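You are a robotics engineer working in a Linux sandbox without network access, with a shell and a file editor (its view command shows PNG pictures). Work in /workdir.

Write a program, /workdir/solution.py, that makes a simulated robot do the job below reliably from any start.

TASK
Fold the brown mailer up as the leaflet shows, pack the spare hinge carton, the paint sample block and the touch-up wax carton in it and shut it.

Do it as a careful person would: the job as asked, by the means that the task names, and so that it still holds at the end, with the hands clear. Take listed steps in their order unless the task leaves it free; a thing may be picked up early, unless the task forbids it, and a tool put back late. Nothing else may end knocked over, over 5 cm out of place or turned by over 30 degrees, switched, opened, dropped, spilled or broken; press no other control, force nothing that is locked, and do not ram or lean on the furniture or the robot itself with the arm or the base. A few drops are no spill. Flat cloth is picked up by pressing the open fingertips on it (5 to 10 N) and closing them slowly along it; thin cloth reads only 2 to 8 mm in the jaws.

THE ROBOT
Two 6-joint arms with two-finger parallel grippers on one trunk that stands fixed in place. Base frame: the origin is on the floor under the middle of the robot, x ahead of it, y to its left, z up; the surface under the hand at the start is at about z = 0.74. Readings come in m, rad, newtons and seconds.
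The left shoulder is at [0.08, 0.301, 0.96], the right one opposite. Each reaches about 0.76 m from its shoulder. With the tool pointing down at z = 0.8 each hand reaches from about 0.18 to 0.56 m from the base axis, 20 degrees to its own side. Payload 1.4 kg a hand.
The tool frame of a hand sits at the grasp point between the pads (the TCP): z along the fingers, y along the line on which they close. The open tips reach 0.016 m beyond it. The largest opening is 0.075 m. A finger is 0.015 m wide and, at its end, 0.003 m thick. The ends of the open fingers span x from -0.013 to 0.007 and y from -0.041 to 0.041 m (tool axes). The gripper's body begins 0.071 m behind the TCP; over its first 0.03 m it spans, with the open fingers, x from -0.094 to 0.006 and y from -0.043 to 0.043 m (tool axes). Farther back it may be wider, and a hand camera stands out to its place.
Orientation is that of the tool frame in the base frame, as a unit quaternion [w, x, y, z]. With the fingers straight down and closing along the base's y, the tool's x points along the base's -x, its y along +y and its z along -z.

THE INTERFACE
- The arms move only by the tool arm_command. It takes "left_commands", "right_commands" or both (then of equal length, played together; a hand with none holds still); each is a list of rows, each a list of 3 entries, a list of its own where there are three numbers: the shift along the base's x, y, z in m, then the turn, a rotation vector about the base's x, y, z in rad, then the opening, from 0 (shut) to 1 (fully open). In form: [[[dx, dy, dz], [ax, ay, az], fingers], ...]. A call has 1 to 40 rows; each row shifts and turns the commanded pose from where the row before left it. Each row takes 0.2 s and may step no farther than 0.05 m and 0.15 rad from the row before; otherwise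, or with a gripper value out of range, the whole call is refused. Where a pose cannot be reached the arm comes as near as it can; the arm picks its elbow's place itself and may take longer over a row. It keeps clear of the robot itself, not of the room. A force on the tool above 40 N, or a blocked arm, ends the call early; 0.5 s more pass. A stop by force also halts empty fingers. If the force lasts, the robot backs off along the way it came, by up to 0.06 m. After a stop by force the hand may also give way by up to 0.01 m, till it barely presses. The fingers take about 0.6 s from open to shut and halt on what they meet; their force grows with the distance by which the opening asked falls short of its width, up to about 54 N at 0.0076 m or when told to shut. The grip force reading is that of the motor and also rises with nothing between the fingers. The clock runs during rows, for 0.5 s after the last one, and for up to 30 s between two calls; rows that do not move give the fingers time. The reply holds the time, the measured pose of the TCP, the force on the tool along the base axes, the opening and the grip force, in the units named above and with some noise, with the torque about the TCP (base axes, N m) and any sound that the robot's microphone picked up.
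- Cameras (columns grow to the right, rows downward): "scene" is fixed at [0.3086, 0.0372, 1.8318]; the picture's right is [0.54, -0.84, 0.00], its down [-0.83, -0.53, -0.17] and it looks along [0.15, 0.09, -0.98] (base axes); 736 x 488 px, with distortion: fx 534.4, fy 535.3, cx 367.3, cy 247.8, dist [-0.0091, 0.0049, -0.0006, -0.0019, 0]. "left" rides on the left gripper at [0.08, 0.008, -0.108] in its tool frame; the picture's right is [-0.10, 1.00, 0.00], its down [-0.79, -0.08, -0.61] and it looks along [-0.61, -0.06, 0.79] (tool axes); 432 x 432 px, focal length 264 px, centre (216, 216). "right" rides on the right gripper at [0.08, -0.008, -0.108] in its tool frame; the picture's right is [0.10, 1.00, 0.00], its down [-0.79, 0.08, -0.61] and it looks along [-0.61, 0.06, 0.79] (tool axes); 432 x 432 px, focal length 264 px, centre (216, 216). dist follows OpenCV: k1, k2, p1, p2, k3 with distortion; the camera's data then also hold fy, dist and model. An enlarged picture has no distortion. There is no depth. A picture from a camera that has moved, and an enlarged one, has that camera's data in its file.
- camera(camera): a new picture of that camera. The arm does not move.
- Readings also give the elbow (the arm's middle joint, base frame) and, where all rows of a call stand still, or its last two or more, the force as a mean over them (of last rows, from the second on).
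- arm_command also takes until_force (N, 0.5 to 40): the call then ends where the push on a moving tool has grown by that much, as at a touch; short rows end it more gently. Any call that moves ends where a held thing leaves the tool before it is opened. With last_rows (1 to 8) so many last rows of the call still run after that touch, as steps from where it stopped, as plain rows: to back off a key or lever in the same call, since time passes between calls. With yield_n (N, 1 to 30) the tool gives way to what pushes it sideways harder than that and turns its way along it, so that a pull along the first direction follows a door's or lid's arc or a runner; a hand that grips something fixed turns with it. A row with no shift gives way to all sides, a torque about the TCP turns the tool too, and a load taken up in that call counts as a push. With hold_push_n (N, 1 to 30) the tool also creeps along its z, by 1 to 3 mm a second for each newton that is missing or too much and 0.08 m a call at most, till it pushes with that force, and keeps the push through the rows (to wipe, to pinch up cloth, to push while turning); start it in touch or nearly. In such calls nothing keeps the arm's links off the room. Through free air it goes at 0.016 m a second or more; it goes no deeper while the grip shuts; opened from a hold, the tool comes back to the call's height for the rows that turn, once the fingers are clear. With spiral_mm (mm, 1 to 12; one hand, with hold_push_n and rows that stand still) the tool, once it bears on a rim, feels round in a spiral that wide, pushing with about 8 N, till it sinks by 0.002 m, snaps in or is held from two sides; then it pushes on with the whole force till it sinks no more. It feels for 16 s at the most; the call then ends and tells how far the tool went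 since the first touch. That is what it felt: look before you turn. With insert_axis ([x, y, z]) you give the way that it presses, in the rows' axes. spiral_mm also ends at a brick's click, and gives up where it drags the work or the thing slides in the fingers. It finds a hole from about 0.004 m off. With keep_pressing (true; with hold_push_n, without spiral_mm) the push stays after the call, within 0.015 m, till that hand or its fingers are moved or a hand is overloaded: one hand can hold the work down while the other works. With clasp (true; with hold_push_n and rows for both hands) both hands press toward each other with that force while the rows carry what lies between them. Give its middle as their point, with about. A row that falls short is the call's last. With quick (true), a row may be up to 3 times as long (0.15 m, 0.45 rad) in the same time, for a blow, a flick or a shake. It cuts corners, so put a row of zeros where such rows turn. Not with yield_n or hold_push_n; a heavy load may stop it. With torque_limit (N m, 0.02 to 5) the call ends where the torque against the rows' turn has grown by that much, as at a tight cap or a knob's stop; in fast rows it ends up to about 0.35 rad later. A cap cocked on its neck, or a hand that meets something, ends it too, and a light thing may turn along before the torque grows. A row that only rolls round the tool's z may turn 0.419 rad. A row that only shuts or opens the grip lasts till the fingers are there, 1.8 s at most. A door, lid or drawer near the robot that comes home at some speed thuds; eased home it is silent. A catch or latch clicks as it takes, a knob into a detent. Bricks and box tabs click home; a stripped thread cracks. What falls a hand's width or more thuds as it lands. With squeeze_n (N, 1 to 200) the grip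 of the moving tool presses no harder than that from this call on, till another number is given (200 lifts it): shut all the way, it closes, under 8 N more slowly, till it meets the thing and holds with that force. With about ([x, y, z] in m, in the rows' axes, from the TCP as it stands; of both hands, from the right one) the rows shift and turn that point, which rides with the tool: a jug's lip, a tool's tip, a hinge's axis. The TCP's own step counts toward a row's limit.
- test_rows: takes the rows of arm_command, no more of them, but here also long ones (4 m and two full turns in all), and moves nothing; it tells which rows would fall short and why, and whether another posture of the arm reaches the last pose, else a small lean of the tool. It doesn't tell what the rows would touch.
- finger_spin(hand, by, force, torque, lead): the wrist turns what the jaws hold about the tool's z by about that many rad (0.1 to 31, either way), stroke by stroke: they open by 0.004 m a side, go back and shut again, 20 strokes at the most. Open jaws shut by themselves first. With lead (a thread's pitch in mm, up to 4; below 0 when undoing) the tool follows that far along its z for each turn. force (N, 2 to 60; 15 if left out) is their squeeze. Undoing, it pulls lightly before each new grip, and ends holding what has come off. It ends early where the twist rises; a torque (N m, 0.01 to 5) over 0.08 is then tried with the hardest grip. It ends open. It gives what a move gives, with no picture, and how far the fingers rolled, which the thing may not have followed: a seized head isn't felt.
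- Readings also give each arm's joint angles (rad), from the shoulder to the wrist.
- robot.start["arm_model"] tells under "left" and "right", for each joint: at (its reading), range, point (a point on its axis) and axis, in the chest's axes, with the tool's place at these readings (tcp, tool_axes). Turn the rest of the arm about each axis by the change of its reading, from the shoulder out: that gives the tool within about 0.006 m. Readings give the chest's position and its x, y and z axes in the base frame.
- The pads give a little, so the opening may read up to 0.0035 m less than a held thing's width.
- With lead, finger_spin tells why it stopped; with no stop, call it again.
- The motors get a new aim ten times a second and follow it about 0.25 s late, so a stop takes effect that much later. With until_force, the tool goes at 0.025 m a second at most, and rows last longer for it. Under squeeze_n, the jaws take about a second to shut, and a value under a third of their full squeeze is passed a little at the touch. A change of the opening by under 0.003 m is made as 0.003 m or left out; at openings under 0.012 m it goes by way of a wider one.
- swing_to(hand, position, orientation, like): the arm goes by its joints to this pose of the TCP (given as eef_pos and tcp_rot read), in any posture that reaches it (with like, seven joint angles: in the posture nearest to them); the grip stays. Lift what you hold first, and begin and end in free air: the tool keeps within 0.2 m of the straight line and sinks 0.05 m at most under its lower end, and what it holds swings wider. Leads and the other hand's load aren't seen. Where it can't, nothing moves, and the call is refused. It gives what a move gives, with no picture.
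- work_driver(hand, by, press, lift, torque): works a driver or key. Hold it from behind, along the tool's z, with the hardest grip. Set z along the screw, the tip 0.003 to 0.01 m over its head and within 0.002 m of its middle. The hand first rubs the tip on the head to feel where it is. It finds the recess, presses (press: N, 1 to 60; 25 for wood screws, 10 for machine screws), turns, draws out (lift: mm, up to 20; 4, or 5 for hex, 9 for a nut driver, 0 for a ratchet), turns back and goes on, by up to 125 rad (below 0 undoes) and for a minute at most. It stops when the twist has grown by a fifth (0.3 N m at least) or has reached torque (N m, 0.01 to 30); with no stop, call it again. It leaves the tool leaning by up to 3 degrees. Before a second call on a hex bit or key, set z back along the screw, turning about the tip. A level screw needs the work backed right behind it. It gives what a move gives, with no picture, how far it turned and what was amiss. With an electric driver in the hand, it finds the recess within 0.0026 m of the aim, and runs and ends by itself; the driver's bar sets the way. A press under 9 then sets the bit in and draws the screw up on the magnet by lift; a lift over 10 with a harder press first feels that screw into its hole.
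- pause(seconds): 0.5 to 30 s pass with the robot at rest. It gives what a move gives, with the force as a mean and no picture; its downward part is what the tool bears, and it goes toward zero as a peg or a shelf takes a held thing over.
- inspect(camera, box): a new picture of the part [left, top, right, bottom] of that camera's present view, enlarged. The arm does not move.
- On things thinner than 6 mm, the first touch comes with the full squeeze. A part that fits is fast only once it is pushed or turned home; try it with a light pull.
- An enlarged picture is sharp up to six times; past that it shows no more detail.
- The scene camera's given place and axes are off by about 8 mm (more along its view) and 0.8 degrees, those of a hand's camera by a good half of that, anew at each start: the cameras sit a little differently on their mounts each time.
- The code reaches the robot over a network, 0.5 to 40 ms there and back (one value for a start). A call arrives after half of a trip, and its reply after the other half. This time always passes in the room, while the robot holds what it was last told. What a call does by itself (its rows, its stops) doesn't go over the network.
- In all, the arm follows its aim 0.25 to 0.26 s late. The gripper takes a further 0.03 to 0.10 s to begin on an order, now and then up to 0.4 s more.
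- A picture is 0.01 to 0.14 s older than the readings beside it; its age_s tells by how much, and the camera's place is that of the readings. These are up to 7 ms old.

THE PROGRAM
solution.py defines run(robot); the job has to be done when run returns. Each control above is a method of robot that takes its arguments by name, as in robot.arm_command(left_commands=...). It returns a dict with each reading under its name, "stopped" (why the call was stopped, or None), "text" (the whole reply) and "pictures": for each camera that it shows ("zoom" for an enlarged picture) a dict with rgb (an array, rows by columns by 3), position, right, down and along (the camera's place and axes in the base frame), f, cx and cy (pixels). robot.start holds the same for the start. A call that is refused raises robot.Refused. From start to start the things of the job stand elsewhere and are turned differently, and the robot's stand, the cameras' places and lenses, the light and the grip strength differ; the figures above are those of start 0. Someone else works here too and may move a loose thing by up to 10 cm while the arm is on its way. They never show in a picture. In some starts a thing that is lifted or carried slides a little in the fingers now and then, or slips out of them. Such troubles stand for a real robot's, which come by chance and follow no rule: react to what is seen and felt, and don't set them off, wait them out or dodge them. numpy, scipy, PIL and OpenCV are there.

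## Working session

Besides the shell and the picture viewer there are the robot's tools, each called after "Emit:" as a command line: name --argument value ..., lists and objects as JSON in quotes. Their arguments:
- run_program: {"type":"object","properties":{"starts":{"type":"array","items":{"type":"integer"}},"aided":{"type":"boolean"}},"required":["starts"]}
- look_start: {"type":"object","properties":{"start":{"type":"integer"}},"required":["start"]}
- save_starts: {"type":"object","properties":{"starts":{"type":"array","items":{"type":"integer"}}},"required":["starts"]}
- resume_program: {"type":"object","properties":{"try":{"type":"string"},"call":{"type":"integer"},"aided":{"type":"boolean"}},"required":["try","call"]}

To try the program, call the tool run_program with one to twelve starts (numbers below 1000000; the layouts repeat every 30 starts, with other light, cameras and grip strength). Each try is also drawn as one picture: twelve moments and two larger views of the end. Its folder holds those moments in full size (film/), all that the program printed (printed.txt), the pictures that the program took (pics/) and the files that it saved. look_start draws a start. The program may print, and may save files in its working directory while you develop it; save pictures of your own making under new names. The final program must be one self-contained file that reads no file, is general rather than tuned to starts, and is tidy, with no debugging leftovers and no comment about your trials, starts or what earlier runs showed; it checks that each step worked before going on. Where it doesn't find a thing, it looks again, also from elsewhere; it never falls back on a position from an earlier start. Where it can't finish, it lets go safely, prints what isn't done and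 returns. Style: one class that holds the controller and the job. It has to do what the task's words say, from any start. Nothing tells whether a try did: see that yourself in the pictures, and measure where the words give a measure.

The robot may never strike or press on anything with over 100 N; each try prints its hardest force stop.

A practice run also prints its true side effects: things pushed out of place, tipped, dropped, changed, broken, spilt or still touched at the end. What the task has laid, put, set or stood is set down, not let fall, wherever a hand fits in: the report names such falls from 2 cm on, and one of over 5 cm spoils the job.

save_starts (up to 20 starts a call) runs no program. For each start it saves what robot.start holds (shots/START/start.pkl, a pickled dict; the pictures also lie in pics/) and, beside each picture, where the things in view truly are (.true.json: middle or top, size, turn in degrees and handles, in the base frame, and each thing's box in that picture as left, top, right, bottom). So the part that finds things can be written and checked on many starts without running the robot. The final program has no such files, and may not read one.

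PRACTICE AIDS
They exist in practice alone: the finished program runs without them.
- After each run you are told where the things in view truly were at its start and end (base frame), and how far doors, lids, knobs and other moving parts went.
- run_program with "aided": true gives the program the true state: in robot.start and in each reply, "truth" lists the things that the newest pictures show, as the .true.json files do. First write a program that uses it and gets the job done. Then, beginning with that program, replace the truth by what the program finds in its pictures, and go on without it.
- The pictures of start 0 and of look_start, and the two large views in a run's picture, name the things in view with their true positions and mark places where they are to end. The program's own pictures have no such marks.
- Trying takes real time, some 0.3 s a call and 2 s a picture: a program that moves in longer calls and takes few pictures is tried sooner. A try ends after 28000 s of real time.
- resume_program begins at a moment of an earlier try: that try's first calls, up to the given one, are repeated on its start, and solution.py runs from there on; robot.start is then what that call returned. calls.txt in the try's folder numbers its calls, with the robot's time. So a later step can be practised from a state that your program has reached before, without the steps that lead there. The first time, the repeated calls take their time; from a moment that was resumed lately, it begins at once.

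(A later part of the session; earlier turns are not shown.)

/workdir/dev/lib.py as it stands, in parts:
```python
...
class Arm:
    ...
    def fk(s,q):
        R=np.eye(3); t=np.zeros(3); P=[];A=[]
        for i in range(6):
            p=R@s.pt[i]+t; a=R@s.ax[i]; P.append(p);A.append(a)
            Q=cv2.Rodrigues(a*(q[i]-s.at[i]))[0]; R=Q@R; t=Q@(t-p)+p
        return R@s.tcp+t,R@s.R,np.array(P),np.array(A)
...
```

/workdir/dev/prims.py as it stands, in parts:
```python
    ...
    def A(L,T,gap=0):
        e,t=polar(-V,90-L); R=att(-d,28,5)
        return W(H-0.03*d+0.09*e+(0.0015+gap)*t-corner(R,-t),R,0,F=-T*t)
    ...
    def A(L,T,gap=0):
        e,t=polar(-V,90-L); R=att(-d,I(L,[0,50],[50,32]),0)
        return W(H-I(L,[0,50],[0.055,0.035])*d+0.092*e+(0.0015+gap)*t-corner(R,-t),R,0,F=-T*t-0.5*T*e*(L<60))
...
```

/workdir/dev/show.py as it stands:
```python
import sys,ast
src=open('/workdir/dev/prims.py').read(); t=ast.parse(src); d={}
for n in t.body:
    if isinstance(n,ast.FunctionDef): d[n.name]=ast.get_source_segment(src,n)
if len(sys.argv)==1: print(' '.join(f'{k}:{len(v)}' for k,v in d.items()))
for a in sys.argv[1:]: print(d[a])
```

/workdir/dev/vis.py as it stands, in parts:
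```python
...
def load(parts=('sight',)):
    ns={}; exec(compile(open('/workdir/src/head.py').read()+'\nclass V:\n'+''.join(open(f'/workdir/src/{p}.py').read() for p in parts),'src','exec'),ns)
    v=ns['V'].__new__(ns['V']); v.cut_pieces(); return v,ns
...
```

```bash
cd /workdir/dev
cat > cal3.py <<'E'
from vis import *
import lib
for st in(3,7,16):
    m,log=pickle.load(open(f'/workdir/runs/114_start{st}/log.pkl','rb')); S=pickle.load(open(f'/workdir/runs/114_start{st}/snaps.pkl','rb')); A={h:lib.Arm(m[h]) for h in('left','right')}
    for h in A:
        E=[];F=[];G=[];T=[]
        for e in log[4:]:
            if e['cam']!=h: continue
            s=S[e['r']['time']]; q=np.array(e['r'][h+'_joint angles'])[A[h].idx]; qc=s['q'][h]+lib.DB*s['fr'][h]
            p,R,P,Ax=A[h].fk(q); g=lambda x:np.cross(Ax,x-P)@[0,0,-9.81]
            G.append(0.8*g(p+R@[-0.04,0,-0.09])+0.7*g(P[3])*(np.arange(6)<3)+0.8*g(P[2])*(np.arange(6)<2)); E.append(q-qc); F.append(s['fr'][h]); T.append(p-A[h].fk(s['q'][h])[0])
        E,F,G=map(np.array,(E,F,G)); o=[]
        for j in range(6):
            X=np.c_[-F[:,j],G[:,j],np.ones(len(E))]; c=np.linalg.lstsq(X,E[:,j],rcond=None)[0]; o.append([*c,(E[:,j]-X@c).std()])
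        o=np.array(o).T*1000
        print(st,h,'DB',o[0].round(1),'g',o[1].round(1),'c',o[2].round(1),'res',o[3].round(1),'tip',(np.mean(T,0)*1000).round(1),(np.std(T,0)*1000).round(1))
print(np.c_[F[:,1],G[:,1],E[:,1]*1000,F[:,2],G[:,2],E[:,2]*1000,F[:,3],G[:,3],E[:,3]*1000].round(2))
E
python3 cal3.py; python3 -c "
import pickle
m,log=pickle.load(open('/workdir/runs/114_start3/log.pkl','rb')); print({k:v for k,v in log[5]['r'].items() if k!='truth'}); print(m['right'])"
```

```text
3 left DB [ 6.1 20.2 16.8 11.3 10.1 10.7] g [  0.   -0.7  -2.1   6.   17.4 -16.6] c [ 0.3  8.   9.8 -0.7  0.3  2.3] res [3.4 4.5 4.2 5.3 2.3 3.4] tip [-1.   0.7 -1.9] [0.8 1.3 1.4]
3 right DB [ 3.  22.9 17.8 14.5 12.1  9.4] g [ 0.  -0.6  3.8 -1.5 13.4 19. ] c [ -1.3   6.6 -11.4   4.1  -1.1  -2.4] res [4.2 6.5 7.1 6.4 2.4 3.2] tip [-1.3 -1.1 -1.5] [1.3 2.1 2.5]
7 left DB [ 5.  21.1 16.3 12.2 10.6 11.5] g [  0.   -0.6  -1.1  -1.2  18.3 -14.3] c [-1.3  3.2  9.   0.1 -2.   1. ] res [2.2 3.7 4.5 4.4 2.3 2. ] tip [-0.7  1.3 -1.2] [1.  1.1 1.2]
7 right DB [ 5.  19.2 15.   7.6 10.5 12.1] g [   0.    -0.9   -0.9   10.    15.7 -111.8] c [-0.4  5.6  8.2 -0.6 -1.2  0.2] res [2.  4.  3.1 3.3 2.1 2.5] tip [-1.5 -0.8 -1.2] [1.4 1.1 1.5]
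16 left DB [ 4.6 21.1 13.9 14.8 11.7 11.4] g [  0.    0.5  -5.3  -0.1  16.6 -32.1] c [ 0.1 -2.2 20.5  4.4  0.1 -0.7] res [3.7 4.1 7.4 4.1 2.8 3.3] tip [-1.2  0.8 -1. ] [1.6 1.8 1.9]
16 right DB [ 3.7 22.5 13.9 10.9 10.  10.5] g [ 0.  -0.5  0.4  4.3  9.4 38.9] c [-1.3  3.4  3.4  0.5  0.   0. ] res [4.  6.2 7.  6.  2.  3.6] tip [-1.1 -1.5 -0.8] [1.7 2.1 2.4]
[[  1.     6.   -15.02  -1.     3.86  10.9   -1.     0.31  20.79]
 [  1.     7.22 -23.63  -1.     2.71  16.07   1.    -0.5  -11.03]
 [ -1.     6.51  22.83   1.     3.43 -12.15  -1.     0.01  10.74]
 [  1.     7.37 -23.72  -1.     3.17  23.01   1.    -0.29 -16.01]
 [  1.     8.2  -25.46  -1.     3.5   19.55  -1.    -0.05  11.03]
 [ -1.     6.17  13.76   1.     3.81 -11.04  -1.     0.31  17.48]
 [  1.     7.81 -26.64  -1.     3.96  22.76  -1.     0.4   -3.41]
 [  1.     7.71 -28.9    0.02   3.65  16.77   1.     0.11 -16.51]
 [ -1.     7.09  29.37   1.     3.54 -10.15   1.     0.03 -10.94]
 [  0.48   7.16   1.35  -1.     3.65  23.85   1.    -0.06  -8.82]
 [  1.     8.45 -20.93  -1.     3.87  18.88  -1.     0.17   7.6 ]
 [ -1.     5.65  19.6    1.     2.9   -9.74  -1.     0.03  14.86]
 [  1.     6.76 -22.95  -1.     3.46  12.46  -1.     0.77  17.98]
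 [ -1.     6.26  33.47  -1.     3.28   8.47   1.     0.24 -11.71]
 [  1.     7.94 -25.22  -1.     3.47  15.85   1.     0.17  -3.41]
 [ -1.     5.49  23.72   1.     3.57 -12.09  -1.     0.33   9.4 ]
 [  1.     7.16 -32.41  -1.     3.7   36.06   1.     0.14 -14.49]
 [  1.     8.47 -21.37  -1.     3.76   2.92   1.     0.07   3.59]
 [ -1.     3.27  15.74   1.     3.49  -9.5   -1.     0.73  19.18]
 [  1.     4.33 -27.17  -1.     3.93  24.38   1.     0.74 -11.36]
 [  1.     3.18 -10.74   1.     2.31  -4.79  -1.     0.73  16.51]
 [  1.     5.79 -20.74  -1.     3.51  22.67   1.    -0.03 -10.69]]
{'stopped': None, 'time': 12.8, 'left_eef_pos': [0.3607, 0.3264, 0.9144], 'left_tcp_rot': [-0.002, 0.001, 1.0, -0.003], 'left_wrist_force': [-2.7, -0.5, -0.9], 'left_mean force': [-3.09, 0.08, -0.68], 'left_wrist_torque': [0.0, 0.06, -0.02], 'left_gripper_width': 0.075, 'left_grasp_force': 0.3, 'left_joint angles': [-0.079, 0.312, 0.0, 1.726, 1.108, 1.566, -0.082], 'left_elbow': [0.1608, 0.308, 1.211], 'right_eef_pos': [0.3377, -0.0437, 0.8473], 'right_tcp_rot': [-0.01, 0.854, -0.519, -0.03], 'right_wrist_force': [-1.5, -3.5, 0.2], 'right_mean force': [-2.65, -2.99, -0.28], 'right_wrist_torque': [-0.01, -0.07, 0.04], 'right_gripper_width': 0.0, 'right_grasp_force': 39.9, 'right_joint angles': [0.827, 0.543, 0.0, 1.658, 0.932, 1.508, -1.223], 'right_elbow': [0.166, -0.185, 1.186], "right joints allow a turn about the tool's z of": [3.316, -0.698], 'chest position': [-0.0001, -0.0, 0.9601], 'chest axes': [[1.0, 0.0, 0.0], [0.0, 1.0, 0.0], [0.0, 0.0, 1.0]]}
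{'at': [0.59114, 0.35291, 0.0, 1.51896, 1.26501, 1.55736, 0.58015], 'range': [[-2.58309, 3.01942], [-1.53589, 2.05949], [0.0, 0.0], [0.03491, 3.05433], [-1.53589, 1.53589], [0.03491, 3.10669], [-2.05949, 2.05949]], 'point': [[0.06, -0.3, -0.0409], [0.0766, -0.2888, 0.0], [0.0766, -0.2888, 0.0], [0.1523, -0.238, 0.2477], [0.3614, -0.0977, 0.2324], [0.3945, -0.0755, 0.1586], [0.3616, -0.097, 0.1231]], 'axis': [[0.0, 0.0, 1.0], [-0.5573, 0.8303, 0.0], [0.0, 0.0, 0.0], [-0.5573, 0.8303, 0.0], [-0.5573, 0.8303, 0.0], [-0.8303, -0.5573, -0.0048], [-0.0035, 0.0138, -0.9999]], 'slides': [False, False, False, False, False, False, False], 'tcp': [0.3171, -0.0957, -0.0077], 'tool_axes': [[-0.9999, -0.0111, 0.0034], [-0.0111, 0.9998, 0.0138], [-0.0035, 0.0138, -0.9999]]}
```

```bash
cd /workdir; tail -n 22 runs/037_start16/solution.py | cut -c1-220; cat runs/037_start16/printed.txt | cut -c1-170 | head -14; python3 dev/show.py arc; echo; cat runs/042_start16/printed.txt | cut -c1-170 | head -24;  cat runs/043_start16/printed.txt | cut -c1-170; python3 - <<'E'
import json,numpy as np
L=[];I={}
for s in range(30):
    T={t['name']:t for t in json.load(open(f'/workdir/shots/{s}/pics/000_scene.true.json'))['things']}
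    for c in('left','right'):
        for t in json.load(open(f'/workdir/shots/{s}/pics/000_{c}.true.json'))['things']: T.setdefault(t['name'],t)
    m=T['brown mailer']; l=T.get('leaflet')
    print(s,m['centre'][:2],m['yaw'],*[(T[n]['centre'][:2],T[n]['yaw']) if n in T else None for n in('spare hinge carton','paint sample block','touch-up wax carton')],l and l['centre'][:2],sep=' ')
print(l)
E
```

```text
            a,rad=a0+k*(a1-a0),r0+k*(r1-r0); r,t=polar(d,a)
            ws.append(W(H+rad*r-0.004*t,slant(h,d,l0+k*(l1-l0)),0,F=tau/rad*min(1,a/18)*t-N*r))
    b.play(**{h:ws},v=v,hold=hold,log=log)
def under(b,h,H,d,L,la=55,deep=0.013):
    R=slant(h,d,la)
    b.play(**{h:[W(H+(L+0.02)*d+0.04*Z,R,0)]},v=0.04,w=0.14)
    b.play(**{h:[W(H+(L+0.02)*d+0.003*Z),W(F=-2*Z,n=2),W(H+(L-deep)*d+0.003*Z,F=-2*Z-1.5*d)]},v=0.01,hold=1,log='under')
def main(robot):
    b=Rob(robot); U,V,P=boxframe(b); L,F='left','right'
    b.play(left=W(P(0,0.25,0.2)),right=W(P(0,-0.1,0.15)),v=0.04)
    press(b,F,P(0,-0.02,0.003),slant(F,-V,35),18,side=2*V)
    edge_lift(b,L,P(-0.02,0.1263,0),V,0.1767,9,40,0.3)
    U,V,P=boxframe(b)
    under(b,L,P(0,0.0615,0),V,0.2415)
    sweep(b,L,P(0,0.0615,0.0015),V,[(2,0.228,55),(42,0.228,55)],0.33)
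    p=b.goal[L].p
    b.play(left=[W(p+0.08*V-0.05*Z),W(p+0.12*V-0.05*Z),W(p+0.10*V+0.03*Z),W(P(0,0.13,0.14),slant(L,V,15))],v=0.03,log='off')
    rise(b,F,0.05,-0.16*V)
    press(b,L,P(0,0.10,0.003),slant(L,V,15),5,up=0.05)
    b.cam('scene'); print(b.angles())
    U,V,P=boxframe(b)
    b.cam('right')
hold[5.9] r: e[-9 -2 -8] F[ 1 -1 17]  @429,-71,741/0
in z0=-1.6[12.9] l: e[-4 -1 -1] F[-2  8 -2]  @429,-71,741/0
a13[16.8] l: e[-4  0 -4] F[-1  9 -2] BW=4.1 L=6.3 TF=1.9 @429,-71,741/0
a26[20.6] l: e[-5  3 -4] F[-1 10  0] BW=7.3 L=13 TF=6.2 @429,-71,741/0
a40[24.3] l: e[-5  3 -6] F[0 7 1] BW=0.6 L=35 TF=7.4 @429,-71,741/0
off[26.6] l: e[ 0  0 -1] F[ 2 -1  0] L=8.4 TF=0.8 @429,-71,741/0
under[31.3] l: e[-5  3 -8] F[ 3  4 -1] L=8.4 TF=0.8 @429,-71,741/0
sweep[35.4] l: e[-1  0 -4] F[ 0  1 -3] BW=15 L=34 TF=3.7 @429,-71,741/0
off[39.1] l: e[ 0 -9  0] F[-5  1 -2] L=9 @429,-71,741/0
hold[44.9] l: e[-5  3 -3] F[2 0 9] L=9 TF=0.7 @429,-71,742/0
L=9 TF=0.7 @429,-71,742/0
def arc(h,H,d,path,tau,N=0):
    """path: (angle, radius, lean)"""
    ws=[]
    for (a0,r0,l0),(a1,r1,l1) in zip(path,path[1:]):
        for k in np.linspace(0,1,int(abs(a1-a0)//12)+3)[1:]:
            a,rad=a0+k*(a1-a0),r0+k*(r1-r0); r,t=polar(d,a); T=tau/rad*min(1,a/18)
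            ws.append(W(H+rad*r-0.004*t,slant(h,d,l0+k*(l1-l0)),0,F=T*t-(N+(0.8*T if r1<r0-0.01 else 0))*r))
    return ws

resume at 67.0 67.0
round[73.2] l: e[-6  1 -2] F[-3 -2  1] BW=8.1 FW=140 LFE=-7.2 L=12 RFE=-7.2 TF=1.1 @428,-71,741/0
sweep[77.5] l: e[-2  0 -2] F[ 2  2 -3] BW=20 FW=140 LFE=-7.7 L=21 RFE=-7.7 TF=1.1 @429,-71,741/0
sweep[80.2] l: e[-1  2  0] F[-2  3  2] BW=25 FW=140 LFE=-8.0 L=25 RFE=-8.0 TF=1.0 @429,-71,741/0
sweep[83.8] l: e[-1 -7 11] F[-2  4  2] BW=82 FW=140 LFE=-8.3 L=17 RFE=-8.3 TF=1.0 @429,-71,741/0
sweep[85.7] l: e[  5 -15  12] F[0 2 1] BW=110 FW=140 LFE=-8.5 L=17 TF=1.0 @428,-71,741/0
away[90.2] r: e[6 1 2] F[-3  3  1] BW=60 FW=84 LFE=-1.0 L=13 TF=1.0 @431,-130,741/8
sweep[92.3] l: e[ -6  -1 -13] F[-3  3  1] BW=60 FW=83 LFE=-1.0 L=14 TF=1.0 @432,-150,741/6
down[93.9] l: e[-12  13 -33] F[-2  2  1] BW=58 FW=83 LFE=-1.0 L=14 TF=1.0 @432,-151,741/6
away[107.9] l: e[-1  2 -5] F[ 3 -1 -2] BW=53 FW=83 LFE=-1.0 L=14 RFE=-1.0 TF=1.0 @432,-151,741/5
BW=53 FW=83 LFE=-1.0 L=14 RFE=-1.0 TF=1.0 @432,-151,741/5
resume at 80.2 80.2
sweep[84.0] l: e[ -8  -3 -14] F[-2  5  1] BW=64 FW=140 LFE=-8.9 L=14 RFE=-8.9 TF=0.9 @428,-71,741/0
sweep[85.9] l: e[  5 -11   7] F[-2  3  3] BW=110 FW=140 LFE=-9.3 L=14 TF=0.9 @428,-71,741/0
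sweep[87.6] l: e[ 2 -7  0] F[-3  3  5] BW=135 FW=140 LBE=-0.6 LFE=-9.3 L=14 RBE=-0.5 TF=0.9 @428,-71,741/0
down[89.1] l: e[ 1 -3 -7] F[-1  3  8] BW=137 FW=141 LBE=-2.7 LFE=-9.3 L=14 RBE=-2.7 TF=0.9 @428,-71,741/0
BW=138 FW=141 LBE=-5.3 LFE=-9.3 L=14 RBE=-5.3 TF=0.9 @428,-71,741/0
away[105.7] l: e[-1  1 -3] F[ 3 -1 -2] r: e[1 1 3] F[-3  2  2] BW=82 FW=84 LBE=-1.2 LFE=-1.2 L=14 RBE=-1.2 RFE=-1.2 TF=0.9 @429,-67,741/1
BW=82 FW=84 LBE=-1.2 LFE=-1.2 L=14 RBE=-1.2 RFE=-1.2 TF=0.9 @429,-67,741/1
0 [0.43, 0.126] -92.0 ([0.588, 0.294], 22.0) ([0.302, 0.42], -84.0) ([0.298, -0.154], -122.0) None
1 [0.417, 0.004] -174.0 ([0.493, 0.23], 79.0) ([0.459, 0.442], -178.0) ([0.458, -0.389], -147.0) None
2 [0.397, 0.041] -126.0 ([0.518, 0.366], -70.0) ([0.325, 0.368], 69.0) ([0.354, -0.421], 112.0) None
3 [0.428, -0.028] -24.0 ([0.576, 0.367], 3.0) ([0.341, 0.324], -26.0) ([0.352, -0.255], -93.0) None
4 [0.491, 0.058] -170.0 ([0.385, 0.325], -156.0) ([0.643, 0.283], 97.0) ([0.383, -0.293], -115.0) None
5 [0.478, 0.059] -143.0 ([0.595, 0.427], -115.0) ([0.421, 0.439], -76.0) ([0.393, -0.182], -56.0) None
6 [0.362, 0.178] -152.0 ([0.443, 0.49], -149.0) ([0.328, 0.389], -4.0) ([0.524, -0.229], 92.0) None
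7 [0.407, -0.081] 144.0 ([0.469, 0.294], 81.0) ([0.297, 0.293], 91.0) ([0.405, -0.455], -51.0) None
8 [0.385, 0.059] -68.0 ([0.565, 0.406], -94.0) ([0.316, 0.417], -14.0) ([0.31, -0.405], 121.0) None
9 [0.385, 0.07] -84.0 ([0.523, 0.486], -99.0) ([0.467, 0.355], -151.0) ([0.415, -0.246], -19.0) None
10 [0.474, -0.067] 48.0 ([0.442, 0.368], 16.0) ([0.332, 0.293], -112.0) ([0.333, -0.43], 69.0) None
11 [0.336, -0.181] -28.0 ([0.509, 0.265], -149.0) ([0.324, 0.186], -30.0) ([0.433, -0.402], -137.0) None
12 [0.413, -0.112] 86.0 ([0.498, 0.259], 44.0) ([0.342, 0.338], -49.0) ([0.313, -0.421], 60.0) None
13 [0.437, -0.04] 119.0 ([0.34, 0.247], -110.0) ([0.387, 0.448], 128.0) ([0.45, -0.312], 73.0) None
14 [0.484, 0.06] 41.0 ([0.25, 0.332], -33.0) ([0.314, 0.427], -17.0) ([0.425, -0.241], 65.0) None
15 [0.461, 0.022] 139.0 ([0.542, 0.225], -120.0) ([0.346, 0.295], 95.0) ([0.344, -0.33], -18.0) None
16 [0.429, -0.071] 0.0 ([0.408, 0.501], -63.0) ([0.252, 0.528], -93.0) ([0.399, -0.301], 15.0) None
17 [0.549, -0.004] 72.0 ([0.451, 0.402], -102.0) ([0.58, 0.297], -12.0) ([0.481, -0.341], 101.0) None
18 [0.344, 0.107] -106.0 ([0.386, 0.389], 146.0) ([0.28, 0.402], 106.0) ([0.294, -0.227], 66.0) None
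19 [0.417, 0.03] -180.0 ([0.28, 0.446], -152.0) ([0.461, 0.246], 114.0) ([0.318, -0.354], -107.0) None
20 [0.464, -0.071] -176.0 ([0.432, 0.256], -89.0) ([0.476, 0.442], -30.0) ([0.361, -0.44], -158.0) None
21 [0.491, -0.213] 14.0 ([0.506, 0.259], -16.0) ([0.623, 0.167], 157.0) ([0.491, -0.405], 15.0) None
22 [0.382, -0.098] -137.0 ([0.495, 0.198], -37.0) ([0.326, 0.18], -84.0) ([0.396, -0.482], -120.0) None
23 [0.458, 0.014] -130.0 ([0.676, 0.288], 179.0) ([0.42, 0.397], -123.0) ([0.382, -0.337], 119.0) None
24 [0.389, -0.137] -168.0 ([0.477, 0.121], -101.0) ([0.228, 0.178], -112.0) ([0.264, -0.502], -165.0) None
25 [0.402, 0.055] -87.0 ([0.614, 0.53], 166.0) ([0.511, 0.341], -29.0) ([0.369, -0.301], 36.0) None
26 [0.423, 0.04] 160.0 ([0.319, 0.393], 172.0) ([0.379, 0.258], 124.0) ([0.325, -0.328], 47.0) None
27 [0.438, 0.011] 87.0 ([0.672, 0.308], -165.0) ([0.399, 0.368], -21.0) ([0.483, -0.434], 111.0) None
28 [0.447, 0.103] -41.0 ([0.619, 0.4], 168.0) ([0.396, 0.419], 107.0) ([0.484, -0.267], -20.0) None
29 [0.489, 0.049] 147.0 ([0.375, 0.373], -176.0) ([0.377, 0.496], -75.0) ([0.481, -0.269], 42.0) None
None
```

```bash
cd /workdir; ls; ls src dev; wc -l src/* dev/*
```

```text
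dev
pics
runs
shots
solution.py
src
start0
dev:
cal1.py
cal2.py
cal3.py
dry.py
e1.py
e2.py
e3.py
e4.py
e5.py
e6.py
e7.py
e8.py
e9.py
f1.py
f2.py
g1.py
g2.py
g3.py
g4.py
g5.py
g6.py
g7.py
g8.py
geo.py
h1.py
h10.py
h11.py
h12.py
h13.py
h14.py
h15.py
h2.py
h3.py
h4.py
h5.py
h6.py
h7.py
h8.py
h9.py
i1.py
i2.py
j1.py
j2.py
j3.py
j4.py
j5.py
k1.py
k2.py
k3.py
k4.py
k5.py
k6.py
k7.py
k8.py
k9.py
l1.py
l2.py
lib.py
look.py
m1.py
mk.sh
mont.py
opt.py
plot.py
prims.py
show.py
util.py
vis.py

src:
head.py
sight.py
    70 src/head.py
   184 src/sight.py
    21 dev/cal1.py
    57 dev/cal2.py
    17 dev/cal3.py
    53 dev/dry.py
    13 dev/e1.py
    18 dev/e2.py
    12 dev/e3.py
    12 dev/e4.py
    11 dev/e5.py
    23 dev/e6.py
    17 dev/e7.py
    21 dev/e8.py
    16 dev/e9.py
    25 dev/f1.py
    20 dev/f2.py
    13 dev/g1.py
    27 dev/g2.py
    23 dev/g3.py
    28 dev/g4.py
    12 dev/g5.py
    16 dev/g6.py
    20 dev/g7.py
     8 dev/g8.py
    55 dev/geo.py
     6 dev/h1.py
    14 dev/h10.py
    12 dev/h11.py
    10 dev/h12.py
    12 dev/h13.py
    13 dev/h14.py
    13 dev/h15.py
     5 dev/h2.py
     9 dev/h3.py
    10 dev/h4.py
     7 dev/h5.py
    17 dev/h6.py
     7 dev/h7.py
     9 dev/h8.py
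     7 dev/h9.py
    10 dev/i1.py
     7 dev/i2.py
    11 dev/j1.py
    16 dev/j2.py
     9 dev/j3.py
     8 dev/j4.py
    19 dev/j5.py
    11 dev/k1.py
    12 dev/k2.py
     8 dev/k3.py
    12 dev/k4.py
     4 dev/k5.py
     8 dev/k6.py
     5 dev/k7.py
     4 dev/k8.py
     7 dev/k9.py
     5 dev/l1.py
     5 dev/l2.py
   183 dev/lib.py
     3 dev/look.py
    23 dev/m1.py
     2 dev/mk.sh
    18 dev/mont.py
    29 dev/opt.py
    14 dev/plot.py
   854 dev/prims.py
     6 dev/show.py
    14 dev/util.py
    22 dev/vis.py
  2272 total
```

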